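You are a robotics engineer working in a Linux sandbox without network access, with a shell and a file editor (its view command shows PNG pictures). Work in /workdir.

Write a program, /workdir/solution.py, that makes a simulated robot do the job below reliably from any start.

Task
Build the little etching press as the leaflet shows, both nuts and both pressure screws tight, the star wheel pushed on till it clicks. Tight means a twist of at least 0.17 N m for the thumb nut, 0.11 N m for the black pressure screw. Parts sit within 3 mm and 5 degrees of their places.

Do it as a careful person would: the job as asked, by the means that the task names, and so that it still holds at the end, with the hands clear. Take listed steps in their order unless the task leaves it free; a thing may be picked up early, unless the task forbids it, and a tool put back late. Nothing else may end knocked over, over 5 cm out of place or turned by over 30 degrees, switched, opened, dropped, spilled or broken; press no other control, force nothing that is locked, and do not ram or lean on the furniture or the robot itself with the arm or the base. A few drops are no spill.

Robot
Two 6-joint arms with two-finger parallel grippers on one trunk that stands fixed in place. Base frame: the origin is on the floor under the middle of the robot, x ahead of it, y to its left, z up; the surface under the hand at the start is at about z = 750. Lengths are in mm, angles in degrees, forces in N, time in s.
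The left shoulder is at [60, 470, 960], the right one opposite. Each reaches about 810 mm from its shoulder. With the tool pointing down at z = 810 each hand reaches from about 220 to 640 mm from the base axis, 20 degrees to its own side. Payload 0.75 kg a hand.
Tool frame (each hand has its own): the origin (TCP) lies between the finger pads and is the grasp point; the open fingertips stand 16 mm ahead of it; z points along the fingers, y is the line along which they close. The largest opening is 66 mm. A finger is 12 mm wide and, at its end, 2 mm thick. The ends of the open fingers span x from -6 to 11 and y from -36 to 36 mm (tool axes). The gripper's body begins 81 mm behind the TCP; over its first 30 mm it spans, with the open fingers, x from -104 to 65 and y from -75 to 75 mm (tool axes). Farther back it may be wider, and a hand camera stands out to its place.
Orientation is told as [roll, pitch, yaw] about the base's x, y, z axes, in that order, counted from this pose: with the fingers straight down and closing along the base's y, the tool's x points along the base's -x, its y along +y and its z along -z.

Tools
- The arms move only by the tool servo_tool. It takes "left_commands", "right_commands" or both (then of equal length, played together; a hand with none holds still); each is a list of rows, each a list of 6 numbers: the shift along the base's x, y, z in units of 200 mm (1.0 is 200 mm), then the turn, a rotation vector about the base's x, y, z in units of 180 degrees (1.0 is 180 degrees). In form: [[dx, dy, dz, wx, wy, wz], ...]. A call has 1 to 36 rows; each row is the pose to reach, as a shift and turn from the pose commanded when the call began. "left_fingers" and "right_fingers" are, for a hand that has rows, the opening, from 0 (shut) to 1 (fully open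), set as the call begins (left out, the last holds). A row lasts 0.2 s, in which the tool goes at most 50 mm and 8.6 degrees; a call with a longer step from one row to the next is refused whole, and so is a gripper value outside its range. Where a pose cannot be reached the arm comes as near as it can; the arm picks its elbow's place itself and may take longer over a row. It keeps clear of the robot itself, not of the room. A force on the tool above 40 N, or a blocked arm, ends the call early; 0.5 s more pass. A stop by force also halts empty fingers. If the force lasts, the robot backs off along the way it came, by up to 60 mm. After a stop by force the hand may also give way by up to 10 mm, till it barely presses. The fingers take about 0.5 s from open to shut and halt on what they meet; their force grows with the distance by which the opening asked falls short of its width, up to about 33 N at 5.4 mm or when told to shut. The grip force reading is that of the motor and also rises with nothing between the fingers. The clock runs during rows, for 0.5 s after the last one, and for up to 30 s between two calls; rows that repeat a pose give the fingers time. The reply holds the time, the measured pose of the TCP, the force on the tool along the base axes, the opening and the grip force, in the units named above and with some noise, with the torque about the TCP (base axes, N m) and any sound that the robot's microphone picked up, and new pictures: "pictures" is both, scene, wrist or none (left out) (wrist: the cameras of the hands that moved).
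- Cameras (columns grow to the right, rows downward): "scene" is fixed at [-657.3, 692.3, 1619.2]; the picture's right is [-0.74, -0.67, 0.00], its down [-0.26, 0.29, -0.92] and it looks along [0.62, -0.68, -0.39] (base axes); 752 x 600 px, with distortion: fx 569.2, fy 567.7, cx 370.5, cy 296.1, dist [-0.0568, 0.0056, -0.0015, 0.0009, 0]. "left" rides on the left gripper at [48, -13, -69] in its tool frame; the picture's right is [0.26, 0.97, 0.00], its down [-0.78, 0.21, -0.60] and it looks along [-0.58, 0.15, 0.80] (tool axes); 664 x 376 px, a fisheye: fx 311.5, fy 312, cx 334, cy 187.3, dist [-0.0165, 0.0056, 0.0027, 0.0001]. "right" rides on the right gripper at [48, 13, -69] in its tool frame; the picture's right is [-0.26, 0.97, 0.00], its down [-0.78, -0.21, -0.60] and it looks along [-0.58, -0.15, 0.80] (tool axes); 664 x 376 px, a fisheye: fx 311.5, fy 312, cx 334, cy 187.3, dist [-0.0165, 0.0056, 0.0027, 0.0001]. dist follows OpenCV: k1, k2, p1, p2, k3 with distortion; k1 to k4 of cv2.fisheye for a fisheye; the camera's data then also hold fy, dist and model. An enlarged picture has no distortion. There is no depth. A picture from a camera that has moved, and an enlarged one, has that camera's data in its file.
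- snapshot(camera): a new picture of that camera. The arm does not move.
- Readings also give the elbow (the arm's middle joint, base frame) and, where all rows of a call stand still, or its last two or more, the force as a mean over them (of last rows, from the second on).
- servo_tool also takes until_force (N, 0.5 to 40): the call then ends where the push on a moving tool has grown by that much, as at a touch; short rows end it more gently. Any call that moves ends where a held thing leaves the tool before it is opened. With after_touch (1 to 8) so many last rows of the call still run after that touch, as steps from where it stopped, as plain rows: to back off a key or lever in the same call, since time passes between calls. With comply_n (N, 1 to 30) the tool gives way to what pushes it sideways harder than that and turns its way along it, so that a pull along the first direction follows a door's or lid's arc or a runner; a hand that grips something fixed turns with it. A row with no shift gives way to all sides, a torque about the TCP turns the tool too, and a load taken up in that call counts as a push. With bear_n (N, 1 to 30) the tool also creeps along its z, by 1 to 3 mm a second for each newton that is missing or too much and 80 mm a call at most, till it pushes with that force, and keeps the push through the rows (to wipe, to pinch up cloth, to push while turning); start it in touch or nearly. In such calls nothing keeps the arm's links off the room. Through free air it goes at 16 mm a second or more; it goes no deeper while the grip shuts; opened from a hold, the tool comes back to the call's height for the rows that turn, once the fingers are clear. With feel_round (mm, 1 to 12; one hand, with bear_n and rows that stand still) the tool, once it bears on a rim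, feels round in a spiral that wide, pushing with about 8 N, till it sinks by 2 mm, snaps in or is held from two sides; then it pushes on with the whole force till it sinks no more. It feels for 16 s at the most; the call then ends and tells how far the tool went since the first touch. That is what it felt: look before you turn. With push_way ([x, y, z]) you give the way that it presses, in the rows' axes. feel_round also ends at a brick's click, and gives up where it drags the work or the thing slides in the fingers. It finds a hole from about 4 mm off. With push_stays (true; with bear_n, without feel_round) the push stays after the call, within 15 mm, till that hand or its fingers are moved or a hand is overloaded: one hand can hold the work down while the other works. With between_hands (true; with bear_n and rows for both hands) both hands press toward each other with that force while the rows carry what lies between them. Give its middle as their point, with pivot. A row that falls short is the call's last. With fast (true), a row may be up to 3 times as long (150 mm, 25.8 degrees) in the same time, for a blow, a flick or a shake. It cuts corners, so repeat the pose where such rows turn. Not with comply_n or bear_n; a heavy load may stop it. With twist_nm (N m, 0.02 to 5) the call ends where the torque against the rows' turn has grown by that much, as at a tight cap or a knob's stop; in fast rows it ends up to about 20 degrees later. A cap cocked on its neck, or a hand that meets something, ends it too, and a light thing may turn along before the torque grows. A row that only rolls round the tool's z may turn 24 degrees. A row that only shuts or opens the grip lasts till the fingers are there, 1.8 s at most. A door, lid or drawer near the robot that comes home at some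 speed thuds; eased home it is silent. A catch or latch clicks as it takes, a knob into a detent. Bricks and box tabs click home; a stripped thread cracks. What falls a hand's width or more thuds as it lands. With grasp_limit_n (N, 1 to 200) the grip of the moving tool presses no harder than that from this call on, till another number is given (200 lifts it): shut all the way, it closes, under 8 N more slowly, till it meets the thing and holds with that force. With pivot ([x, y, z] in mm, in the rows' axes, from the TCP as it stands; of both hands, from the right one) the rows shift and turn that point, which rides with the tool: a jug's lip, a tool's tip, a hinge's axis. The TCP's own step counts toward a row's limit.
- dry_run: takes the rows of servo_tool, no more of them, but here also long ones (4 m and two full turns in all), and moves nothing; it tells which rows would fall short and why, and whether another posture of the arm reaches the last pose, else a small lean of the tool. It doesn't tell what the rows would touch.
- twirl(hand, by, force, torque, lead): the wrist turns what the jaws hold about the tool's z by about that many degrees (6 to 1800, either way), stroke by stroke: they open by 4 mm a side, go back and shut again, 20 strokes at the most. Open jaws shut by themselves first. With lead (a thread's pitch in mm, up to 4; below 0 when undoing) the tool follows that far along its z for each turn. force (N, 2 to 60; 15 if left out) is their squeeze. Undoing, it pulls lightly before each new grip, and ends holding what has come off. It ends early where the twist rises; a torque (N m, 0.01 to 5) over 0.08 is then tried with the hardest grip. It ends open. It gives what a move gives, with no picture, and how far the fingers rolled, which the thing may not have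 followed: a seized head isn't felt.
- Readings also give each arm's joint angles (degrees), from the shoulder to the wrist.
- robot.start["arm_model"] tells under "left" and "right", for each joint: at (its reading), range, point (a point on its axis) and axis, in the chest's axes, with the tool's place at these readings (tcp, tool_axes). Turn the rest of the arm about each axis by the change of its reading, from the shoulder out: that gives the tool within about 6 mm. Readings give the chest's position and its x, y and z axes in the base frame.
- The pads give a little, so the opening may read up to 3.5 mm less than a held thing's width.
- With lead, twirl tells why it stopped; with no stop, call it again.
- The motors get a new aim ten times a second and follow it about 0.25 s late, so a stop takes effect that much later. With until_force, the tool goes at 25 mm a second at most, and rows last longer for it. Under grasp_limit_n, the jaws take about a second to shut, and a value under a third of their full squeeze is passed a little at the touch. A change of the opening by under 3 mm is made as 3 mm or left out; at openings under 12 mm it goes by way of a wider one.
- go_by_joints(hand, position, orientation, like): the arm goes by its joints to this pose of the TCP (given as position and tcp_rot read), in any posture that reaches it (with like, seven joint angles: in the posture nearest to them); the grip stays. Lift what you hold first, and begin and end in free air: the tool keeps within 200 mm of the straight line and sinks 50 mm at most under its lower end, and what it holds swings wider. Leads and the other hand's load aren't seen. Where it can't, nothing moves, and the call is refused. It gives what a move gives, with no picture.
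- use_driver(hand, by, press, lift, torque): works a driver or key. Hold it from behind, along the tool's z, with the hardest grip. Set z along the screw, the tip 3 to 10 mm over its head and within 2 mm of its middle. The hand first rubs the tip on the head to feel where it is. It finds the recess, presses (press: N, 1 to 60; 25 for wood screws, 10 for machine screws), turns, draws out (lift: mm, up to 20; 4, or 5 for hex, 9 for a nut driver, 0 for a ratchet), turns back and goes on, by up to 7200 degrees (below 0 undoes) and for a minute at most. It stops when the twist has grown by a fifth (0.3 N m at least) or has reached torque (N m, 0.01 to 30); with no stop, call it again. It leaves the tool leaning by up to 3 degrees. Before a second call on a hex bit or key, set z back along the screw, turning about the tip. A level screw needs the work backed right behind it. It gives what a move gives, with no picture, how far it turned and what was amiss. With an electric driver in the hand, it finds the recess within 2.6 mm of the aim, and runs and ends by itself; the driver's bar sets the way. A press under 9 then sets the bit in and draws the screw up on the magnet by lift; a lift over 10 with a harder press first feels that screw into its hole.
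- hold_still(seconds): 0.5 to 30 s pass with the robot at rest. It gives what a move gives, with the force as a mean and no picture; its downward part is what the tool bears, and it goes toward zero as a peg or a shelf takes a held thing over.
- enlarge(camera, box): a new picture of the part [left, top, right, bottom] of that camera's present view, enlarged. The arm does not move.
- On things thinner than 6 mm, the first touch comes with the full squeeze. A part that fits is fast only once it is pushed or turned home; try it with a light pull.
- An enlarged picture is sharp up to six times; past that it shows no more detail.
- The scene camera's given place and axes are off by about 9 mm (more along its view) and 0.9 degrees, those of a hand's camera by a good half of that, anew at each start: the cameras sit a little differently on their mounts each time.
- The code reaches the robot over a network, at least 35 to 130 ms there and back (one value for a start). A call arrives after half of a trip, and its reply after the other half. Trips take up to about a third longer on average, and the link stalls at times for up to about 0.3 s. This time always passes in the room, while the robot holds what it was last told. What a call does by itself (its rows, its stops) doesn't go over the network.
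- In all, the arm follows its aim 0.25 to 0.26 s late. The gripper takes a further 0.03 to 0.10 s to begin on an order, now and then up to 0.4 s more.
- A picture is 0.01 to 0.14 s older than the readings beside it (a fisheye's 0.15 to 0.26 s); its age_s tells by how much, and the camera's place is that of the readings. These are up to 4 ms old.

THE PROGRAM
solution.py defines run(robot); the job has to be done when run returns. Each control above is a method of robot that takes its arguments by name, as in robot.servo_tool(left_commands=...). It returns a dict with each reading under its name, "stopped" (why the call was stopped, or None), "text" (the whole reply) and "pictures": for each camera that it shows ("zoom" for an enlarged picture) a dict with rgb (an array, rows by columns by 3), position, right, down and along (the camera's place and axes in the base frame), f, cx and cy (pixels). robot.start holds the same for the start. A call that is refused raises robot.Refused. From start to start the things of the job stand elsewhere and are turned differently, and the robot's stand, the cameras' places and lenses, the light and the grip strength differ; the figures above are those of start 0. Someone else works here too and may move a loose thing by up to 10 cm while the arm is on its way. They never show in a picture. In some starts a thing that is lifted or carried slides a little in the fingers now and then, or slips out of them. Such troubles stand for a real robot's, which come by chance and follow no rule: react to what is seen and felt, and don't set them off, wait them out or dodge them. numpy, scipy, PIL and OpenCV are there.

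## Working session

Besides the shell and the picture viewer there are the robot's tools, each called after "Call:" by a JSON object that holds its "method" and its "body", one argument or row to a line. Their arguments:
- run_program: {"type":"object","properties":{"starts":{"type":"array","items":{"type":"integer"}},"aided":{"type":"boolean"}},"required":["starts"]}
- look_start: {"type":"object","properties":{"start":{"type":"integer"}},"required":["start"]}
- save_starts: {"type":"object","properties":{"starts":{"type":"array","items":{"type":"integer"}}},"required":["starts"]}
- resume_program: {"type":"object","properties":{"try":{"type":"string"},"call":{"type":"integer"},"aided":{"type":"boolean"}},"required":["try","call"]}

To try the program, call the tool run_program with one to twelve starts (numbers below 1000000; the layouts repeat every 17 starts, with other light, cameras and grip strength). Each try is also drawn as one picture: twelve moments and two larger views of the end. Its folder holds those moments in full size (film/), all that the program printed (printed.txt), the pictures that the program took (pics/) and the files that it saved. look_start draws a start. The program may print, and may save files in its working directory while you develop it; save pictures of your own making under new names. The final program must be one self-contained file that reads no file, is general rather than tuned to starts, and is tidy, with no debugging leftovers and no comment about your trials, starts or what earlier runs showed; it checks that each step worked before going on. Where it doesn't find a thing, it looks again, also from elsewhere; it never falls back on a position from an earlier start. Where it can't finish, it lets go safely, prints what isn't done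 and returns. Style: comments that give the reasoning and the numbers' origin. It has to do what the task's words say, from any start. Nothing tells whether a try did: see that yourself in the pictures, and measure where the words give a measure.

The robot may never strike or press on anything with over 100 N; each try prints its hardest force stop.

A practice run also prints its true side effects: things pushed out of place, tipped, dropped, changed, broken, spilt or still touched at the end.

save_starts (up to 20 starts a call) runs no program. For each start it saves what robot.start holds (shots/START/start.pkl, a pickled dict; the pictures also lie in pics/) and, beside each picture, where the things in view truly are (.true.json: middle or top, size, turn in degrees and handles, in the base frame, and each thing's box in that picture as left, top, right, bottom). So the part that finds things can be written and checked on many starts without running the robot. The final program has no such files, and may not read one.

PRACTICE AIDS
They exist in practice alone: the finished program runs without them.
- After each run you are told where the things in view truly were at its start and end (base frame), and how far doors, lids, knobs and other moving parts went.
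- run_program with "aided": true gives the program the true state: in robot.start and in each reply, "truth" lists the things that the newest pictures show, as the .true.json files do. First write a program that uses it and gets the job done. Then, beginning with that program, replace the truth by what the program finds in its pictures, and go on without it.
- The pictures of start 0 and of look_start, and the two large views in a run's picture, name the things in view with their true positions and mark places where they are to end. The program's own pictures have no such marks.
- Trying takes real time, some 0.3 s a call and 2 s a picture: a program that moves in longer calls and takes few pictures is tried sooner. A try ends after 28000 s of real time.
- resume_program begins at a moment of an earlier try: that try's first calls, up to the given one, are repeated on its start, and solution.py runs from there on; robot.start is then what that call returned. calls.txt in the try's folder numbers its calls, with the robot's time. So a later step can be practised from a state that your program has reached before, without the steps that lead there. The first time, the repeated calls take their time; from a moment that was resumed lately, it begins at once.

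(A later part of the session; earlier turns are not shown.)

```bash
cd /workdir; cat src/90_job.py src/87_star.py
```

```text
# ---------------------------------------------------------------------------------------------
# The job, in the leaflet's order. Heights follow from the models: the slots' floor is at 12 and
# their mouth at 105, the V of a block holds a bearing 16 over its foot, and so on upward.
# ---------------------------------------------------------------------------------------------
def seat(x, y, z, entry, R=SAME, slide=0, cost=0, **details):
    """Where the hand cannot follow a part to the bottom of its slot, the part may slide the last
    `slide` mm by itself; the less the better. In the slot's very mouth it may also be a little askew,
    which lends the arm a centimetre of reach."""
    home = pose((x, y, z)) @ R
    choices = [(h, 0, 0) for h in np.linspace(slide, 0, int(slide / 2) + 1)]
    if slide > max(entry - 10, 10):
        choices += grid(np.arange(slide, slide - 7, -2), [-3, 0, 3], [-1.2, 0, 1.2])
    h, roll, yaw = np.array(choices, float).T
    poses = pose(np.outer(h, Z) + (x, y, z)) @ turn(X, roll) @ turn(Z, yaw) @ R
    return Places(poses, entry - h, cost + h / 8 + abs(roll) / 4 + abs(yaw), home=home, **details)


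BED_HEIGHT = 42.4


def built_in(bench, kind):
    return next(p for p in bench.parts if p.kind is kind and p.seated)


def gauge(bench, part):
    """How far the bed or felt is off the frame's middle: x, y and yaw. One of its ends has to show, and
    the frame is sighted from the same place, so that the arm's own errors drop out. A fit to under 200
    edge points may have caught on the wrong edge; of such sights the median of three is taken."""
    arm, tried, sights = min(bench.arms, key=lambda arm: length(arm.tool()[:3, 3] - part.middle())), [], []
    for _ in range(7):
        if length(arm.camera()[:3, 3] - part.middle()) < 300 and bench.track_frame(arm, insist=True):
            before = part.T
            if locate(bench, arm, part, 2) and end_score(part.kind.shape, part.fit) > .5:
                x, y, *_, yaw = as_step(inv(bench.frame) @ part.T)
                sights += [(x, y, (yaw + 90) % 180 - 90)] * (5 if part.fit.count > 200 else 1)
                note('  sight', part.kind.name, *sights[-1], part.fit.count)  # DEV
            if len(sights) > 2:
                x, y, yaw = off = np.median(sights, 0)
                part.T = bench.frame @ pose((x, y, part.level)) @ turn(Z, yaw)
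                note('  gauge', part.kind.name, *off)  # DEV
                return off
            part.T = before
        tried.append(arm.camera()[:3, 3])
        view(bench, arm, part, tried)
    raise Trouble(f'the {part.kind.name} cannot be made out')


def shift(bench, part, by):
    """Takes the bed or felt near one end, where the posts leave room for the fingers, and moves it by x, y
    and yaw. The bed rolls; the felt is lifted a little, as it would drag the bed along."""
    kind, width = part.kind, part.kind.widths[0]
    goal = bench.frame @ pose((*by[:2], 2.5 * (kind is FELT))) @ inv(bench.frame) @ part.T @ turn(Z, by[2])
    ends = (43, 48) if kind is FELT else (60, 70, 80)
    grips = pinches(grid([0], np.outer(ends, [-1, 1]).ravel(), [4.5]), X, FROM_ABOVE, 1.5)
    if kind is FELT:        # the fingers' lowest corner stays 2 mm over the bed, which is wider
        grips = pose(np.outer(2 - at(grips, TIP_SKIN)[..., 2].min(1), Z)) @ grips
    site, places = bench.site(part), Places([part.T, goal], entry=0)
    costs = np.array([rate(bench, arm, site, SAME[None], places, grips, np.full(len(grips), width))[0].sum(0)
                      for arm in bench.arms]) + at(grips, FINGERTIP)[:, 2]      # the deeper the grip, the surer
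    if not np.isfinite(costs.min()):
        raise Trouble(f'no hand has room to shift the {kind.name}')
    i, j = np.unravel_index(costs.argmin(), costs.shape)
    arm, before = bench.arms[i], part.T
    bench.trying = arm, part.T @ grips[j]
    grasp(bench, arm, part, grips[j], width)
    try:
        if kind is FELT:
            bring(arm, arm.tool() @ part.grip, 4, Z, .3)
        for _ in range(2 * (length((goal - part.T)[:3, 3]) > 8)):
            here = arm.tool() @ part.grip
            bring(arm, here @ step(.7 * as_step(inv(here) @ goal)), 0, Z, .3)
        settle(arm, goal)
    finally:
        part.T = levelled(arm.tool() @ part.grip, part.level)
        for felt in [p for p in bench.of(FELT) if p.seated and kind is BED]:
            felt.T = part.T @ inv(before) @ felt.T
        let_go(arm, width)
    bench.trying = None


def centre(bench, kinds, mm, degrees, under=None):
    """The bed rolls freely and has 4 mm of room to each side, and nothing guides the felt. This looks
    whether they are that near to the middle of the frame, or of the part under them; if not, it shifts
    the first kind, on which the second rides. Gives how far off they are at last, in mm and degrees."""
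    parts, worst = [built_in(bench, kind) for kind in kinds], (np.inf, np.inf)
    for tries in range(6):
        try:
            middle = gauge(bench, built_in(bench, under)) if under else 0
            offs = np.array([gauge(bench, part) for part in parts]) - middle
            worst, mean = (length(offs[:, :2]).max(), abs(offs[:, 2]).max()), offs.mean(0)
            if np.less(worst, (mm + .1 * tries, degrees)).all() or length(mean) < .9 or tries == 5:
                break
            shift(bench, parts[0], -mean)
        except Trouble:
            recover(bench)
    note('  centred', [k.name for k in kinds], tries, *worst)  # DEV
    return worst


def lay_bed(bench):
    """There is no room for fingers at the middle of a centred bed, so it is put down off centre, though
    as little as may be: past a guide roller it tips. If it cannot be centred, it is sought and laid anew."""
    seats = [seat(0, y, BED_HEIGHT, 84, cost=abs(y) / 24, within=(9, 4)) for y in (-58, -46, 46, 58)]
    for _ in range(4):
        bed = install(bench, BED, seats)
        bed.level = BED_HEIGHT
        if centre(bench, [BED], 1.3, 1.5)[0] < 5:
            return
        bed.seated = False
        bench.lose(bed)
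        bench.tumbled.add(BED)
        bench.loose(BED)[0].entry = 84      # one end is still between the posts
    raise Trouble('the bed cannot be rolled to the middle')


def lay_felt(bench):
    """Laying the felt may nudge the bed, so the felt is put right on the bed, and then both in the frame."""
    install(bench, FELT, [seat(0, 0, BED_HEIGHT + 9.5, 75, slide=4, within=(9, 8))]).level = BED_HEIGHT + 8
    centre(bench, [FELT], 1.3, 2, under=BED)
    if centre(bench, [BED, FELT], 1.5, 2.5)[0] > 5:
        raise Trouble('the felt cannot be brought to the middle')


def fit_star(bench):
    shaft = seat(-49.3, 0, 70.2, 20, turn(Y, -90), way=-X, push=20)
    star = install(bench, STAR, [shaft], finish=push_on, rescue=turn_over)
    for bolder in (1, 2, 3, 1, 2):
        if not star.clicked:
            recover(bench)
            with suppress(Trouble):
                push_again(bench, star, shaft.on(bench.frame), bolder)
    if not star.clicked:
        raise Trouble('the star wheel is on its shaft, but has not been heard to click')


def realign(bench, mm):
    """Turning nuts and screws shakes the frame and the star wheel drives the bed, so bed and felt may
    creep, together or apart. Gives how far off they are at last, from each other or in the frame."""
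    return np.maximum(centre(bench, [FELT], 2.4, 3.5, under=BED), centre(bench, [BED, FELT], mm, 3))


def check_bed(bench):
    """The task allows 3 mm, and a sight may be off by one."""
    if not np.less(realign(bench, 1.6), (3, 5)).all():
        raise Trouble('the bed or the felt is off the middle')


def secure_screw(bench):
    """A screw that lies with its head on the very edge of the board rolls off at the least jolt, and the
    table ends 35 mm farther on. So it is moved to a safe place before anything else is touched."""
    def head(screw):
        return at(screw.T, 42 * Z)

    def teeters(screw):
        return head(screw)[2] > BOARD_TOP + 9 and near_edge(head(screw), 13)

    for screw in sorted(filter(teeters, bench.of(SCREW)), key=lambda screw: head(screw)[0])[:1]:
        with suppress(Trouble):     # its own step looks for it again
            install(bench, SCREW, [], bushes(bench), part=screw, tries=4)


# Of each pair the far one comes first, as the near one would be in the hand's way. A roller would run
# off the board, so the first guide may change hands in the second one's notches. Nuts and screws are
# given with the height at which they come to bear, and the twist that the task asks for.
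STEPS = [('securing the screws', secure_screw),
         ('far short block', install, SHORT, [seat(CHEEK, 0, 12, 93, slide=89)]),
         ('near short block', install, SHORT, [seat(-CHEEK, 0, 12, 93, slide=89)]),
         ('lower roller', install, LOWER, [seat(0, 0, 28, 87, ON_SIDE, 40)]),
         ('right guide roller', install, GUIDE, [seat(0, -NOTCH, 35, 13, ON_SIDE, 2)],
          [pose((0, NOTCH, 35)) @ ON_SIDE]),
         ('left guide roller', install, GUIDE, [seat(0, NOTCH, 35, 13, ON_SIDE, 2)]),
         ('bed', lay_bed),
         ('felt', lay_felt),
         ('long-shafted roller', install, UPPER, [seat(0, 0, 70.4, 44.6, ON_SIDE, 10)]),
         ('far tall block', install, TALL, [seat(CHEEK, 0, 74.7, 30.6, slide=22)]),
         ('near tall block', install, TALL, [seat(-CHEEK, 0, 74.7, 30.6, slide=22)]),
         ('crosshead', install, CROSSHEAD, [seat(0, 0, 105, 21, slide=2)]),
         ('far thumb nut', fasten, NUT, seat(CHEEK, -STUD, 119.5, 6.5), 113, .17),
         ('near thumb nut', fasten, NUT, seat(-CHEEK, STUD, 119.5, 6.5), 113, .17),
         ('look at bed and felt', realign, 2),
         ('far pressure screw', fasten, SCREW, seat(CHEEK, 0, 108, 5, within=(6, 12)), 101.8, .11),
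         ('near pressure screw', fasten, SCREW, seat(-CHEEK, 0, 108, 5, within=(6, 12)), 101.8, .11),
         ('star wheel', fit_star),
         ('last look at bed and felt', check_bed)]


def clear_off(bench):
    """Leaves the hands empty and away from the press."""
    for arm in bench.arms:
        for _ in range(3):
            try:
                if arm.held:
                    install(bench, arm.held.kind, [], part=arm.held, tries=3)
                park(arm, bench.site())
                break
            except Trouble:
                recover(bench)
        if arm.held:
            print(f'The {arm.name} hand keeps the {arm.held.kind.name}, as it finds no safe place for it.')


def run(robot):
    bench, steps = Bench(robot), list(STEPS)
    import sys; sys.path.insert(0, '/workdir/dev'); import devaid; bench = Bench(devaid.Proxy(robot))  # DEV
    try:
        bench.get_bearings()
        bench.survey()
        note('SAVED', 0, devaid.save(bench, 's0'), [(p.kind.name, p.middle().astype(int).tolist(), round(float(p.fit.score), 2)) for p in bench.parts])  # DEV
        while steps:
            _, action, *details = steps[0]
            action(bench, *details)
            steps.pop(0)
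            note('SAVED', _, len(STEPS) - len(steps), devaid.save(bench, 's%d' % (len(STEPS) - len(steps))), 't', bench.arms[0].reply['t'], bench.arms[1].reply['t'], 'MB', devaid.memory())  # DEV
        print('The press is built.')
    except (Trouble, Hopeless) as trouble:
        print(f'Stopped, as {trouble}. Not done:', ', '.join(step[0] for step in steps))
    clear_off(bench)


# ---------------------------------------------------------------------------------------------
# The star wheel. It slides onto its shaft freely, up to a detent 2 mm short of home that takes some
# 20 N. A sideways force jams it, and the soft arm cannot push without one; so it is rocked over the
# detent while it is pushed, as one walks a tight knob onto its spindle.
# ---------------------------------------------------------------------------------------------
def hold_down(bench, arm, site):
    """Presses the frame onto the board, with the shut fingers on the crosshead, 8 mm or more from its
    edge. The screws' heads and the other hand leave few poses for that, so very many are drawn."""
    lows, highs = [-13, -21, -180, 0, -180], [13, 21, 180, 64, 180]
    x, y, spin, lean, roll = np.random.default_rng(0).uniform(lows, highs, (100000, 5)).T
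    tips = bench.of(CROSSHEAD)[0].T @ pose(np.c_[x, y, 8 + 0 * x])
    tools = tips @ turn(Z, spin) @ turn(Y, lean) @ turn(Z, roll) @ DOWN @ pose(-FINGERTIP)
    costs = (lean / 40) ** 2 + abs(tools[:, 2, 1]) + (y / 22) ** 4
    arm.set_fingers(0, grasp_limit_n=10)
    for up in (6, 30):
        costs += strain(arm.joints(pose(up * Z) @ tools))
        ok = np.isfinite(costs)
        costs[ok] += np.where(site.room(arm, pose(up * Z) @ tools[ok], 11) > 0, 0, np.inf)
    note('hold', np.isfinite(costs).sum(), costs.min(), lean[costs.argmin()])  # DEV
    for i in np.argsort(costs)[:8]:
        if np.isfinite(costs[i]) and travel(arm, site, arm.joints(pose(30 * Z) @ tools[i])):
            arm.glide(pose(8 * Z) @ tools[i])
            note('holding', x[i], y[i], lean[i])  # DEV
            for force in (0, 6, 14, 22):
                arm.glide(tools[i], 3, learn=0, push=-force * Z)
            return True
    return False


def ease_off(arm, site):
    """Ends the hold by steps. Where the other arm has been blocked, the push may be gone already, and
    the hand then rises from the first step on."""
    here = arm.tool()
    for force, up in ((14, 0), (6, 0), (0, 0), (0, 30)):
        arm.glide(pose(up * Z) @ here, learn=0, push=-force * Z)
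        if (arm.tool() - here)[2, 3] > up + 12:
            arm.forget_aim()
            break
    park(arm, site)


def straightest(arm, way, force):
    """A push of that force. The arm counts as blocked when it is 80 mm off its aim, which a straight
    push may reach at 16 N; it is far stiffer along its reach, so the push leans that way as needed."""
    here = arm.shoulder @ forward(arm.q)
    for side in sorted(range(-16, 17), key=abs):
        push = side * np.cross(Z, way) - force * way
        if length((arm.aims(arm.q[None], push)[0][0] - here)[:3, 3]) < 68:
            return push
    return straightest(arm, way, force - 2)


def rock(arm, goal, way, force, degrees):
    """Pushes the star wheel and swings its hub twice round a cone about the middle of its bore."""
    out, push, phase = gap(arm, goal, way) - 1, straightest(arm, way, force), np.linspace(0, 1, 30)
    for share in (.5, 1):
        bring(arm, goal, out, way, rest=1, push=share * push)
    tilts = degrees * np.minimum(1, 6 * np.minimum(phase, 1 - phase))[:, None] * at(turn(Z, 720 * phase), X)
    hubs = pose(out * way) @ goal @ pose(8 * Z) @ step(np.c_[0 * tilts, tilts]) @ pose(-8 * Z)
    arm.trace(hubs @ inv(arm.held.grip), learn=0, push=push)
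    note('    rocked', push, degrees, gap(arm, goal, way), arm.heard, arm.width, np.array(arm.reply[arm.name + '_wrist_force']))  # DEV
    bring(arm, goal, gap(arm, goal, way), way)


def slide_on(arm, goal, entry, way):
    """Slides the hub onto the shaft in steps of 3 mm; where it catches, it feels round and then rocks."""
    come_near(arm, goal, entry, way)
    bring(arm, goal, entry - 4, way)
    halts = 0
    while gap(arm, goal, way) > 2.5:
        out = gap(arm, goal, way)
        bring(arm, goal, out - 3, way, push=-(1 + halts / 2) * way)
        if gap(arm, goal, way) > out - .7:
            halts += 1
            if out < 5:
                return
            if halts > 7:
                raise Trouble('the star wheel does not go onto its shaft')
            if halts in (2, 4):
                feel_round(arm, goal, out - 6, way)
            elif halts > 4:
                rock(arm, goal, way, 5, 2)


def press_home(bench, arm, goal, way, bolder=0):
    """Pushes ever harder till the star wheel clicks or the fingers have crept too far on its hub, and
    lets go. Past 18 N the frame would slide or tip, so the other hand holds it down."""
    star, other, first = arm.held, bench.arms[arm is bench.arms[0]], arm.held.grip
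    site = bench.site(also=[(HAND, arm.tool()), (STAR.shape, star.T)])
    arm.heard, holding = '', True
    try:
        holding = hold_down(bench, other, site)
        for force, degrees in [(20, 2), (24, 2), (24, 4), (28, 2), (28, 4), (30, 5)][bolder:]:
            rock(arm, goal, way, *((force, degrees) if holding else (force * .6, degrees + 1.5)))
            if arm.has_clicked():
                break
            inspect(bench, arm)
            if length(at(inv(star.grip), FINGERTIP) - at(inv(first), FINGERTIP)) > 7:
                break
    except Trouble:
        with suppress(Trouble):
            bring(arm, goal, gap(arm, goal, way), way)
    star.seated, star.clicked = True, arm.has_clicked()
    with suppress(Trouble):
        if holding:
            ease_off(other, site)
    let_go(arm, star.width)
    locate(bench, arm, star, 2)


def push_on(bench, arm, places, goal, entry):
    try:
        slide_on(arm, goal, entry, places.way)
        inspect(bench, arm)
        if gap(arm, goal, places.way) > 6:
            raise Trouble('the star wheel has slid in the fingers instead of going on')
    except Trouble:
        bring(arm, goal, entry + 14, places.way, rest=4)
        raise
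    with suppress(Trouble):
        press_home(bench, arm, goal, places.way)
    return True


def push_again(bench, star, seat, bolder):
    """Takes a fresh grip on the star wheel where it sits on its shaft, and pushes again."""
    site, here = bench.site(star), Places(star.T, 0, way=seat.way, home=seat.home, push=seat.push)
    rates = [rate(bench, arm, site, SPINS, here, STAR.grips, STAR.widths) for arm in bench.arms]
    costs, tools = map(np.vstack, zip(*rates))
    i, j = np.unravel_index(costs.argmin(), costs.shape)
    if not np.isfinite(costs[i, j]):
        raise Trouble('no hand has room to push the star wheel')
    bench.trying = arm, tool = bench.arms[i], tools[i, j]
    grasp(bench, arm, star, inv(star.T) @ tool, STAR.widths[j])
    press_home(bench, arm, arm.tool() @ star.grip, seat.way, bolder)


def turn_over(bench, star):
    """A star wheel that has fallen may lie bore up, where no hand can take its hub. So it is taken by one
    ball, stood on the opposite one, and laid down in an arc about that. The hand keeps the lean that
    holds the wheel at 50 degrees: before and after, the ball turns between the pads if it has to."""
    site, quarters, angles = bench.site(star), turn(Z, np.arange(0, 360, 90)), np.arange(90, 9, -5)
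    skews = step(np.c_[np.zeros((9, 3)), grid([-25, 0, 25], [0], [-25, 0, 25])])
    grips = np.vstack(pose(BALL) @ skews[:, None] @ pinches([(0, 0, 0)], Y, range(85, 126, 10), 5))
    widths = np.full(len(grips), 12.8)
    flat = (np.array(free_poses(site, STAR, star.middle()))[:, None] @ quarters).reshape(-1, 1, 4, 4)
    swings = turn(Y, -angles) @ pose(2 * BALL[0] * X) @ turn(Y, angles - 50)
    arcs = flat @ pose((-BALL[0], 0, 6.4)) @ swings @ pose(-BALL)
    takes = [rate(bench, arm, site, quarters, Places(star.T), grips, widths, 3) for arm in bench.arms]
    lays = [sum(rate(bench, arm, site, SAME[None], Places(arcs[:, n]), grips, widths)[0] for n in (0, 8, 16))
            for arm in bench.arms]
    costs = np.array([cost for cost, _ in takes]) + lays + 40 * (1 - abs(grips[:, 1, 1]))      # least skew first
    i, k, j = np.unravel_index(costs.argmin(), costs.shape)
    note('turn over', costs.min((1, 2)), [t[0].min() for t in takes], j, arcs[k, -1, :3, 3])  # DEV
    if np.isfinite(costs[i, k, j]):
        bench.trying = arm, tool = bench.arms[i], takes[i][1][0, j]
        star.T, path = tool @ inv(grips[j]), arcs[k] @ grips[j]
        grasp(bench, arm, star, grips[j], widths[j])
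        try:
            arm.glide(pose(20 * Z) @ arm.tool())
            if travel(arm, site, arm.joints(pose(10 * Z) @ path[0])):
                arm.trace(path, learn=0)
        finally:
            star.T = arm.tool() @ star.grip
            bench.lose(star)
            let_go(arm, widths[j])
    bench.lose(star)
```

```bash
cd /workdir; cat src/60_search.py src/50_site.py
```

```text
# ---------------------------------------------------------------------------------------------
# Finding the loose parts and keeping track of them.
# ---------------------------------------------------------------------------------------------
class Part:
    def __init__(self, kind, T, fit=None):
        self.kind, self.T, self.fit = kind, T, fit
        self.grip = self.width = None       # while it is held: its pose in the tool's axes, its width there
        self.letdowns = []                  # (arm, tool pose in its axes) of grips that did not get it seated
        self.untouched, self.seated, self.clicked = True, False, False
        self.entry = 12.                    # how far it has to be lifted to be free
        self.level = None                   # the height of the bed or felt, once it is seen to lie in the press

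    def middle(self):
        return at(self.T, self.kind.shape.middle)

    def covers(self, P, grow=3):
        return self.kind.shape.holds(at(inv(self.T), np.atleast_2d(P)), grow)

    def meets(self, other):
        inner = at(other.T, .8 * other.kind.shape.corners + .2 * other.kind.shape.middle)
        return self.covers(inner, 0).mean() > .1 or self.covers(other.middle(), 0)[0]


def convincing(kind, fit, picture):
    """Whether the fit is the part. Glare can hide its colour, so a very clear outline does without."""
    uv = picture.pixels(at(fit.T, kind.tinted))
    uv = uv[picture.shows(uv)]
    tinted = len(uv) and picture.sample(picture.colour(kind.colour), uv).mean() > .5
    return fit.score > (kind.sure if tinted else max(kind.sure, .72)) and fit.weakest > .28


def afloat(kind, T):
    """A part nearer to the camera has the outline of a bigger one, as the felt of the bed; but it would
    have to hang in the air. A sight's height is good to about 7 mm."""
    return at(T, kind.shape.corners)[:, 2].min() > BOARD_TOP + kind.raised + 9


def in_view(shape, T, picture, blockers=()):
    """The share of the shape's edges that the picture shows."""
    P = at(T, shape.sketch(at(inv(T), picture.camera[:3, 3]))[0])
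    seen = picture.shows(picture.pixels(P))
    for other, place in blockers:
        seen &= ~other.hides(at(inv(place), P), at(inv(place), picture.camera[:3, 3]))
    return seen.mean()


def on_table(P):
    """Where a part could lie: the table ends 35 mm before the board, and the leaflet stands behind it."""
    x, y = P[..., 0], abs(P[..., 1])
    return (x > BOARD[0] - 35) & (x < np.where(y > 215, 320, 143)) & (y < REACH - 40)


def guesses(kind, spot, picture, within, tumbled=False):
    """The likeliest poses of such a part near the spot, with their scores, best first. One that has
    tumbled may be propped up on anything."""
    flat = kind.lying(7.5 if kind.shape.radius > 40 and not tumbled else 15)
    around = np.array(grid([-1, 1], [-1, 1], [0]))
    levels = ground(spot + around * min(kind.shape.radius + 4, 45))
    poses = [pose(z * Z) @ flat for z in {*levels, *(levels + kind.raised * (levels == BOARD_TOP))}]
    if np.ptp(levels) and not kind.raised:      # it may lean on the board's edge, one end on the table
        slopes = np.c_[[2.5, 4.5, 6.5]] / kind.shape.radius * 1.4
        leaning = turn(np.cross(levels @ around, Z), np.degrees(np.arctan(slopes)))
        poses += list(pose((TABLE_TOP + 5) * Z) @ leaning @ flat)
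    for heading in range(0, 360, 45) if tumbled else ():
        tilted = np.vstack(turn(at(turn(Z, heading), X), np.c_[[13, 27]]) @ flat)
        lift = ground(spot) - at(tilted, kind.shape.corners)[..., 2].min(1)
        poses.append(pose(np.outer(lift, Z) - at(tilted, kind.shape.middle) * [1, 1, 0]) @ tilted)
    return slide(kind.shape, pose(spot * [1, 1, 0]) @ np.vstack(poses), picture, within)


def fit_lying(kind, T, picture, span, blockers=(), thorough=False, tumbled=False):
    """Fits a part that lies on something. Near the board's edge it may be well tilted."""
    at_edge = np.ptp(ground(at(T, kind.shape.corners * 1.2))) > 0 and not kind.raised
    rise, tilt = (6, 10) if tumbled else (3, 8) if at_edge else (1, 4) if kind is SCREW else (1, 1)
    doubt = [10, 10, rise, tilt, tilt, 10]
    fit = Fit(kind.shape, T, picture, doubt, span, blockers)
    return polish(kind.shape, fit, picture, doubt, blockers, T) if thorough and fit.score > .4 else fit


def big_roller(fit, picture, blockers):
    """Which big roller a fit of the lower one shows. The two differ only in 21 mm of shaft, so that is
    looked for at each end: it scores over 0.45 where it is, else about 0.05. None if an end is hidden."""
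    ends = [Fit(UPPER.shape, fit.T @ R, picture, [.5] * 6, 1, blockers) for R in (SAME, UPSIDE_DOWN)]
    longer = max(ends, key=lambda end: end.beyond(-Z, 49, 30))
    if longer.beyond(-Z, 49, 30) > .3:
        return Part(UPPER, longer.T, longer)
    return Part(LOWER, fit.T, fit) if all((end.points[:, 2] < -49).sum() > 30 for end in ends) else None


def seeds(picture, kinds, tumbled):
    """Spots worth a closer look, each with the kinds that could lie there."""
    eye, found = picture.camera[:3, 3], []
    for colour in {kind.colour for kind in kinds} - {'pale'} | ({'black'} if STAR in kinds else set()):
        mask = cv2.morphologyEx(picture.colour(colour).astype(np.uint8), cv2.MORPH_CLOSE, np.ones((3, 3)))
        _, _, stats, centres = cv2.connectedComponentsWithStats(cv2.morphologyEx(mask, cv2.MORPH_OPEN, np.ones((4, 4))))
        spots = picture.on_plane(centres[1:], 5)
        for spot, area in zip(spots, stats[1:, 4] * (length(spots - eye) / picture.f[0]) ** 2):
            rivals = [k for k in KINDS if ('black' if k is STAR else k.colour) == colour      # the star by its hub
                      and 60 < area < 3 * k.shape.radius ** 2 + 300 and (k is not BUSH or ground(spot) == BOARD_TOP)]
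            if set(rivals) & set(kinds) and on_table(spot) and length(spot - eye) < 450:
                if any(k in tumbled or guesses(k, spot, picture, 16 + k.shape.radius / 4)[0][0] > .3 for k in rivals):
                    found.append((spot, rivals))
    # Steel and felt have no colour to go by, so their outlines are tried all over the picture.
    pale = [k for k in KINDS if k.colour == 'pale']
    cells = np.array(grid(range(-220, 320, 60), range(-660, 680, 60), [10.]))
    cells = cells[picture.shows(picture.pixels(cells), 20) & (length(cells - eye) < 430) & on_table(cells)]
    for kind in [k for k in pale if k in kinds]:
        hits = [slide(kind.shape, pose(cell * [1, 1, 0]) @ kind.lying(7.5), picture, 36) for cell in cells]
        for _, poses in sorted(hits, key=lambda hit: -hit[0][0])[:kind.count + 2]:
            tilt = 10 if kind in tumbled else 1
            fit = Fit(kind.shape, poses[0], picture, [10, 10, 6, tilt, tilt, 10], 7)
            if fit.score > kind.sure - .1 * (kind in tumbled) and on_table(at(fit.T, .8 * kind.shape.corners)).all():
                found.append((at(fit.T, kind.shape.middle), pale))
    return sorted(found, key=lambda seed: length(seed[0] - eye))


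class Bench:
    """The two arms, and all that is known to stand before them."""

    def __init__(self, robot):
        self.arms = [Arm(robot, 'left'), Arm(robot, 'right')]
        self.parts, self.frame = [], SAME
        self.fixtures = [(LEAFLET, SAME), (walls(REACH), SAME)]
        self.failures = []      # (arm, tool pose) of tries that went wrong, so that the next try differs
        self.trying, self.lost_at = None, np.zeros(3)
        self.tumbled = set()    # kinds of which one has fallen
        self.cramped = set()    # kinds of which one has had no room for the fingers

    def solids(self, without=None):
        return [(FRAME, self.frame)] + [(p.kind.shape, p.T) for p in self.parts if p is not without and p.grip is None]

    def site(self, without=None, also=()):
        stands = [(p.kind.stand, p.T) for p in self.parts if p.kind.raised and p.untouched]
        return Site([*self.solids(without), *self.fixtures, *stands, *also])

    def blockers(self, part, eye):
        """The solids that may hide some of the part from the eye."""
        shape = part.kind.shape
        sight = between(part.middle(), eye, 15)
        return [(other, T) for other, T in self.solids(part) + [(SLAB, SAME)] * bool(ground(part.middle()) < BOARD_TOP)
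                if length(sight - at(T, other.middle)).min() < other.radius + shape.radius]

    def of(self, kind):
        """The known parts of that kind, the surest first."""
        return sorted((p for p in self.parts if p.kind is kind), key=lambda p: -p.fit.score - p.seated)

    def missing(self):
        return [k for k in KINDS if len(self.of(k)) < k.count]

    def use(self, arm):
        """Takes the other arm out of this one's way."""
        for other in self.arms:
            if other is not arm:
                park(other, self.site())
        return arm

    def get_bearings(self):
        """Until the frame is found, the hands stay over anything that could stand on the table, and
        hardly farther out than the shoulders."""
        unknown = Site([(Shape([box(-499, 399, -849, 849, 0, 140)], pitch=900), SAME), (walls(520), SAME)])
        left, right = self.arms
        park(left, unknown)
        for arm in (right, left):
            find_frame(arm, unknown)
            calibrate(arm, self.site())
            park(arm, self.site())
        a, b = (at(arm.told_foot, arm.errors[:3]) for arm in self.arms)
        base = pose((a + b) / 2) @ turn(Z, np.degrees(np.arctan2(b[0] - a[0], a[1] - b[1]))) \
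            @ pose(-(left.shoulder + right.shoulder)[:3, 3] / 2)
        self.fixtures.append((PLATFORM, base))
        note('base', as_step(base))  # DEV

    def move_frame(self, T):
        T = levelled(T, 0)
        for part in self.parts:
            if part.seated:
                part.T = T @ inv(self.frame) @ part.T
        self.frame = T

    def track_frame(self, arm, insist=False):
        """The frame stands loose, and a few newtons make it creep. This looks where it is now, if it is
        in view; where it is not as expected, from farther off. True if the hand has stayed where it was."""
        shape = CAPPED if any(p.seated and p.kind is CROSSHEAD for p in self.parts) else FRAME
        for tries in range(4):
            picture = arm.zoom(at(self.frame, FRAME.middle), 180) if tries else arm.snapshot()
            built = [(p.kind.shape, p.T) for p in self.parts if p.seated and p.kind is not CROSSHEAD]
            if arm.held:
                built.append((arm.held.kind.shape, arm.tool(picture.q) @ arm.held.grip))
            starts = [(self.frame, span) for span in (1.5, 5)]
            if tries:
                turned = self.frame @ turn(Z, np.arange(-30, 31, 3))
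                starts += [(T, 5) for T in slide(shape, turned, picture, 110)[1][:6]]       # someone may move it 100 mm
            fits = [Fit(shape, T, picture, [span, span, .3, .1, .1, span], span, built) for T, span in starts]
            fit = max(fits, key=lambda fit: fit.score)
            note('  track', [round(float(f.score), 2) for f in fits], fit.count, as_step(fit.T), truth(arm, Kind('frame', 1, FRAME, '', [], [], []), fit.T))  # DEV
            keep(picture, shape, fit.T, 'track', built, self.frame)  # DEV
            if fit.score > .5 and fit.count > 150:
                self.move_frame(fit.T)
                return tries == 0
            if fits[0].count < 250 and not (insist or tries):
                return True
            site = self.site()
            q = views(arm, site, at(self.frame, FRAME.middle), (280, 380), 40, 1000)
            travel_to_best(arm, site, q, 3 * (effort(q, arm.q) < 1))
        raise Trouble('the press frame cannot be made out')

    def match(self, kind, spot, picture, within):
        """The part of that kind that the picture shows near the spot, if it does."""
        model, tumbled = LOWER if kind is UPPER else kind, kind in self.tumbled
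        scores, poses = guesses(model, spot, picture, within, tumbled)
        frame, starts = [(FRAME, self.frame)] if length(spot) < 260 else [], []
        for T in poses[scores > .28]:       # the best few for each side that may be up
            same_side = sum(T[2, :3] @ other[2, :3] > .99 for other in starts)
            if len(starts) < 12 and same_side < (4 if len(starts) < 6 else 2):
                starts.append(T)
        fits = [fit_lying(model, T, picture, 4, frame, False, tumbled) for T in starts]
        fits.sort(key=lambda fit: -fit.evidence)
        for fit in fits[:1] + [fit for fit in fits if fit.T[2, :3] @ fits[0].T[2, :3] < .8][:1]:
            fits.append(fit_lying(model, fit.T, picture, 1, frame, True, tumbled))
        if kind in (BED, FELT) and fits:
            fits.append(lengthwise(kind.shape, max(fits, key=lambda fit: fit.evidence), picture, frame))
        fits = [fit for fit in fits if (fit.score > .64 if tumbled else not afloat(model, fit.T))
                and convincing(model, fit, picture) and in_view(model.shape, fit.T, picture, frame) > .8]
        best = max(fits, key=lambda fit: fit.evidence, default=None)
        part = best and (big_roller(best, picture, frame) if model is LOWER else Part(kind, best.T, best))
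        return part if part and part.kind is kind else None

    def adopt(self, part, picture):
        """Notes the part, unless something known explains that place in the picture as well."""
        known = [p for p in self.parts if p.grip is None and (p.meets(part) or part.meets(p))]
        if any(p.seated or fit_lying(p.kind, p.T, picture, 3).evidence > .97 * part.fit.evidence for p in known):
            return
        note('  adopt', part.kind.name, part.middle(), part.fit.score, int(part.fit.evidence), [p.kind.name for p in known])  # DEV
        part.untouched = part.kind not in self.tumbled      # what has fallen has no stand under it
        self.parts = [p for p in self.parts if p not in known] + [part]

    def identify(self, arm, spot, rivals):
        """Has a closer look at the spot and notes the parts that explain it best."""
        picture = arm.zoom(spot, max(k.shape.radius for k in rivals) + 22)
        found = [self.match(kind, spot, picture, 16 + kind.shape.radius / 4) for kind in rivals]
        note('identify', spot, [(k.name[:5], p and (round(float(p.fit.score), 2), int(p.fit.evidence))) for k, p in zip(rivals, found)])  # DEV
        for part in sorted(filter(None, found), key=lambda p: -p.fit.evidence):
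            self.adopt(part, picture)

    def scan(self, arm, picture, kinds):
        """Looks through a picture for parts of these kinds that are not yet known."""
        done = []
        for spot, rivals in seeds(picture, kinds, self.tumbled):
            up = unit(picture.camera[:3, 3] - spot)
            sight = between(spot - 15 * up, spot + 45 * up, 3)      # the seed's height is not known
            known = [p for p in self.parts if p.grip is None and p.covers(sight).any()
                     and (p.seated or p.fit.score > .58 and len(self.of(p.kind)) <= p.kind.count)]
            if not (any(p.kind in rivals or p.kind.shape.radius > 40 for p in known)
                    or FRAME.holds(at(inv(self.frame), sight), 2).any()
                    or any(length(spot - s) < 15 and r == rivals for s, r in done)):
                done.append((spot, rivals))
                self.identify(arm, spot, rivals)

    def look_over(self, arm, spot, kinds):
        """Searches the table round the spot from high enough to pass over anything unknown."""
        site = self.site()
        q = views(self.use(arm), site, spot, (260, 320), 45, 2000)
        q = q[at(arm.tool(q), np.vstack([arm.skin, FINGERTIP]))[..., 2].min(1) > 140]
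        if travel_to_best(arm, site, q, angle(arm.camera(q)[:, :3, 2], -Z) / 8):
            self.scan(arm, arm.snapshot(), kinds)

    def nearest_arm(self, spot):
        return min(self.arms, key=lambda arm: length(spot - arm.told_foot[:3, 3]))

    def survey(self):
        """Each hand looks over its side of the table; while something is missing, also between those
        looks and farther out."""
        for k, y in enumerate(range(480, -481, -160)):
            for x in (-180, 50)[::(-1) ** k]:
                self.look_over(self.nearest_arm(np.array([x, y, 0])), np.array([x, y, 0.]), KINDS)
        self.search(lambda: [k for k in self.missing() if k is not BUSH], self.arms[1].tool()[:3, 3])
        self.parts = [p for k in KINDS for n, p in enumerate(self.of(k)) if n < k.count or p.fit.score > k.sure + .1]

    def search(self, wanted, near):
        """Looks from ever new places, beginning near that point, until no kind is wanted any more."""
        spots = np.array(grid([-200, -70, 60, 200], range(-560, 561, 160), [0.]))
        spots = list(np.vstack([near * [1, 1, 0], spots[on_table(spots)]]))
        while wanted() and spots:
            near = spots.pop(np.argmin(length(np.array(spots) - near)))
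            self.look_over(self.nearest_arm(near), near, wanted())

    def lose(self, part):
        if not part.seated and part in self.parts:
            self.parts.remove(part)
            self.lost_at = part.middle()

    def weed(self, part):
        """Where more of a kind were seen than there are, one sight is false. Forgets those round the part."""
        for other in [p for p in self.parts if p is not part and p.grip is None and len(self.of(p.kind)) > p.kind.count]:
            if length(other.middle() - part.middle()) < other.kind.shape.radius + 70:
                self.lose(other)

    def loose(self, kind):
        """The parts of that kind that are yet to be built in, the surest ones if too many were seen.
        It searches for them first if need be."""
        for _ in range(3):
            self.search(lambda: [kind] if kind in self.missing() else [], self.lost_at)
            if kind in self.missing():
                self.tumbled.add(kind)
        parts = [p for p in self.of(kind)[:kind.count] if not p.seated]
        if not parts:
            raise Hopeless(f'the {kind.name} is nowhere to be seen')
        return parts


# ---------------------------------------------------------------------------------------------
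# What stands where, and paths that keep clear of it.
# ---------------------------------------------------------------------------------------------
class Site:
    """A map of the greatest height at each millimetre: all obstacles count as solid down to the table."""
    CORNER, SIZE = np.array([-500, -850]), np.array([900, 1700])

    def __init__(self, solids):
        self.heights = np.full(self.SIZE, TABLE_TOP, np.float32)
        x0, x1, y0, y1 = BOARD - np.repeat(self.CORNER, 2)
        self.heights[x0:x1, y0:y1] = BOARD_TOP
        self.widened = {}
        for shape, T in solids:
            for body, planes in zip(shape.bodies, np.split(shape.planes, shape.first[1:])):
                self.add(at(T, body), planes @ inv(T))

    def add(self, corners, planes):
        lo = np.clip(np.floor(corners[:, :2].min(0) - self.CORNER), 0, self.SIZE - 1).astype(int)
        hi = np.clip(np.ceil(corners[:, :2].max(0) - self.CORNER) + 1, 1, self.SIZE).astype(int)
        x, y = np.ogrid[lo[0]:hi[0], lo[1]:hi[1]]
        top, bottom = corners[:, 2].max(), corners[:, 2].min()
        for a, b, c, d in planes:
            room = .3 - (a * (x + self.CORNER[0]) + b * (y + self.CORNER[1]) + d)
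            if c > -1e-3:
                top = np.minimum(top, room / max(c, 1e-3))
            else:
                bottom = np.maximum(bottom, room / c)
        patch = self.heights[lo[0]:hi[0], lo[1]:hi[1]]
        np.maximum(patch, np.where(top >= bottom, top, TABLE_TOP), out=patch)

    def over(self, P, margin):
        """How high the points are over the highest thing within margin mm of them."""
        if margin not in self.widened:
            self.widened[margin] = cv2.dilate(self.heights, np.ones((2 * margin + 1,) * 2)).astype(np.float16)
        i = np.clip(P[..., 0] + (.5 - self.CORNER[0]), 0, self.SIZE[0] - 1).astype(np.int32)
        j = np.clip(P[..., 1] + (.5 - self.CORNER[1]), 0, self.SIZE[1] - 1).astype(np.int32)
        return P[..., 2] - self.widened[margin][i, j]

    def room(self, arm, tools, opening, carried=None, wide=False, least=0, slack=0):
        """By how much each tool pose could sink before the hand comes too near to something: within a
        millimetre at the fingertips for careful moves; quick ones stray by up to a centimetre. Below
        `least` the answer is not worked out fully; `slack` mm are taken off the margins."""
        tips, roots = both_fingers(TIP_SKIN, opening), both_fingers(ROOT_SKIN, opening)
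        groups = [(arm.skin, 6, 3), (tips, 1, 0), (roots, 4, 2)] + [(carried, 1, 0)] * (carried is not None)
        room = np.full(len(tools), np.inf)
        for some in (slice(0, None, 13), slice(None)):
            for points, margin, height in groups:
                left = np.flatnonzero(room > least)
                for i in np.array_split(left, len(left) // 300 + 1):
                    P = at(tools[i], points[some])
                    over = self.over(P, margin + 10 * wide - slack) - height - 12 * wide + slack
                    if wide:        # also over the tallest loose part, wherever someone may have put it
                        over = np.minimum(over, P[..., 2] - 44)
                    room[i] = np.minimum(room[i], over.min(1))
        return room

    def leeway(self, arm, q, wide, least=0):
        """The room in each posture, for the hand with its present opening and load."""
        carried = arm.held and at(arm.held.grip, arm.held.kind.shape.P[::3])
        return self.room(arm, arm.tool(q), arm.opening, carried, wide, least)

    def clears(self, arm, q, wide):
        return self.leeway(arm, q, wide) > 0


def strain(q):
    """A cost that keeps postures away from the joints' ends, the stretched elbow and the straight wrist,
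    and the wrist off the chest, which it meets within 130 mm of the shoulders' line."""
    near = np.maximum(0, 1 - np.minimum(q - LOWEST, HIGHEST - q) / [10, 9, 10, 25, 18, 25])
    wrist = UPPER_ARM * np.exp(1j * np.radians(q[..., 1])) + FOREARM * np.exp(1j * np.radians(q[..., 1] + q[..., 2]))
    cramped = (wrist.imag * np.cos(np.radians(q[..., 0])) < 130) & (wrist.real < 120)
    return np.where(reachable(q), (2 * near ** 2).sum(-1) + 8 * cramped, np.inf)


def effort(a, b):
    """About the seconds that a move between two postures takes."""
    return (np.abs(a - b) / [25, 25, 35, 40, 40, 40]).max(-1)


def ways_up(arm, site, q):
    """Chains of postures from q to where the hand has room all round, each with its cost. They go
    straight up and then tip the upper arm back, which lifts the hand even at full stretch."""
    line = np.vstack([q, arm.joints(pose(np.outer(np.arange(10, 131, 10), Z)) @ arm.tool(q))])
    smooth = 1 + np.cumprod(reachable(line[1:]) & (abs(np.diff(line, axis=0)).max(1) < 20)).sum()
    lifts, ways = np.array([0, 2, 4, 7, 10, 14, 19, 26]), []
    for n in {1, min(4, smooth), smooth}:
        bend = line[n - 1]
        tops = np.maximum(bend - np.outer(lifts, np.eye(6)[1]), np.minimum(LOWEST, bend))
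        free = site.clears(arm, tops, True)
        if free.any():
            room = site.leeway(arm, between(bend, tops[free][0], .5), False, -np.inf)
            if room.min() >= min(0, room[0]):
                ways += [(n + lift, np.vstack([line[:n], top])) for lift, top in zip(lifts[free], tops[free])]
    return ways


def ways_out(arm, site):
    """The ways up from where the hand is. If there are none, as when it has come to rest just inside a
    margin, it first takes the least step that opens one."""
    here = arm.tool()
    steps = [pose(mm * way) @ here for mm in (5, 12, 25) for way in (-here[:3, 2], Z, -np.sign(here[1, 3]) * Y, -X)]
    for q in [arm.q, *arm.joints(np.array(steps))]:
        ways = ways_up(arm, site, q) if abs(q - arm.q).max() < 25 else []
        if ways:
            return [(cost, np.vstack([arm.q, chain])) for cost, chain in ways]
    return []


def find_way(arm, site, goal):
    """Rows from here to the goal: slowly up, quickly across, slowly down."""
    downs = ways_up(arm, site, goal)
    pairs = [(i + j, up, down) for i, up in ways_out(arm, site) for j, down in downs]
    pairs.sort(key=lambda pair: pair[0])
    for i in np.unique(np.geomspace(1, len(pairs), 70).round().astype(int)) if pairs else ():      # low ones first
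        _, up, down = pairs[i - 1]
        if site.clears(arm, between(up[-1], down[-1], 1.2), True).all():
            legs = (up, 24), (np.array([up[-1], down[-1]]), 42), (down[::-1], 20)
            return np.vstack([paced(chain, pace) for chain, pace in legs if np.ptp(chain, axis=0).any()] + [goal])
    return None


def travel(arm, site, goal, then=()):
    """A move through free air. False where there is no way, or where the robot itself is in it or in
    that of the postures that are to follow."""
    if arm.adrift() and site.clears(arm, arm.q[None], True)[0]:
        arm.anchor()
    path = find_way(arm, site, goal)
    if path is None:
        note('no way', arm.q, goal)  # DEV
        return False
    trial = arm.rows(arm.aims(np.array([*path[::-1][::len(path) // 33 + 1][::-1], *then]))[0])
    text = arm.ask('dry_run', **{arm.name + '_commands': trial})['text']
    if 'every row' not in text:
        note('dry run refuses', arm.q, goal, len(trial), text)  # DEV
        return False
    arm.bias = arm.bias * .5
    if arm.adrift():
        note('adrift', arm.anchored, inverse(inv(arm.shoulder) @ arm.aim) - arm.holding_up(arm.q))  # DEV
        n = site.clears(arm, np.vstack([arm.q, path[:-1]]), True).argmax()      # the first row in free air
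        if n:
            arm.follow(path[:n], learn=0)
        arm.anchor()
        path = path[n:]
    arm.follow(path, rest=4)
    return True


def views(arm, site, target, distances, lowest=45, count=500):
    """Postures that show the target between the open fingers, from at least `lowest` degrees up."""
    random = np.random.default_rng(int(arm.reply['t'] * 10))
    spin, roll = random.uniform(-180, 180, (2, count))
    slant = np.degrees(np.arccos(random.uniform(np.sin(np.radians(lowest)), 1, count)))
    # The fingers take up the picture's lower half, so the target is put 8 degrees above its middle.
    cameras = pose(target) @ turn(Z, spin) @ turn(Y, 180 - slant) @ turn(Z, roll) \
        @ pose(-random.uniform(*distances, count)[:, None] * Z) @ turn(X, -8)
    q = arm.joints(cameras @ inv(arm.mount()))
    q = q[strain(q) < 1]
    return q[site.clears(arm, q, True)]


def travel_to_best(arm, site, postures, costs):
    costs = costs + effort(postures, arm.q) + strain(postures)
    return any(np.isfinite(costs[i]) and travel(arm, site, postures[i]) for i in np.argsort(costs)[:8])


def park(arm, site):
    """Draws the hand up and back, as far out to its own side as there is room."""
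    side, outward = np.sign(arm.shoulder[1, 3]), np.array([25, 10, -5, -20, -35]).repeat(2)
    q = np.array([[side * a, -15, 110, 0, 80, arm.q[5] * (k % 2)] for k, a in enumerate(outward)])
    costs = np.where(site.clears(arm, q, True) & site.clears(arm, q + side * np.eye(6)[0] * 2, True), -outward, np.inf)
    if effort(q[costs == costs.min()], arm.q).min() > .3:
        travel_to_best(arm, site, q, costs)
```

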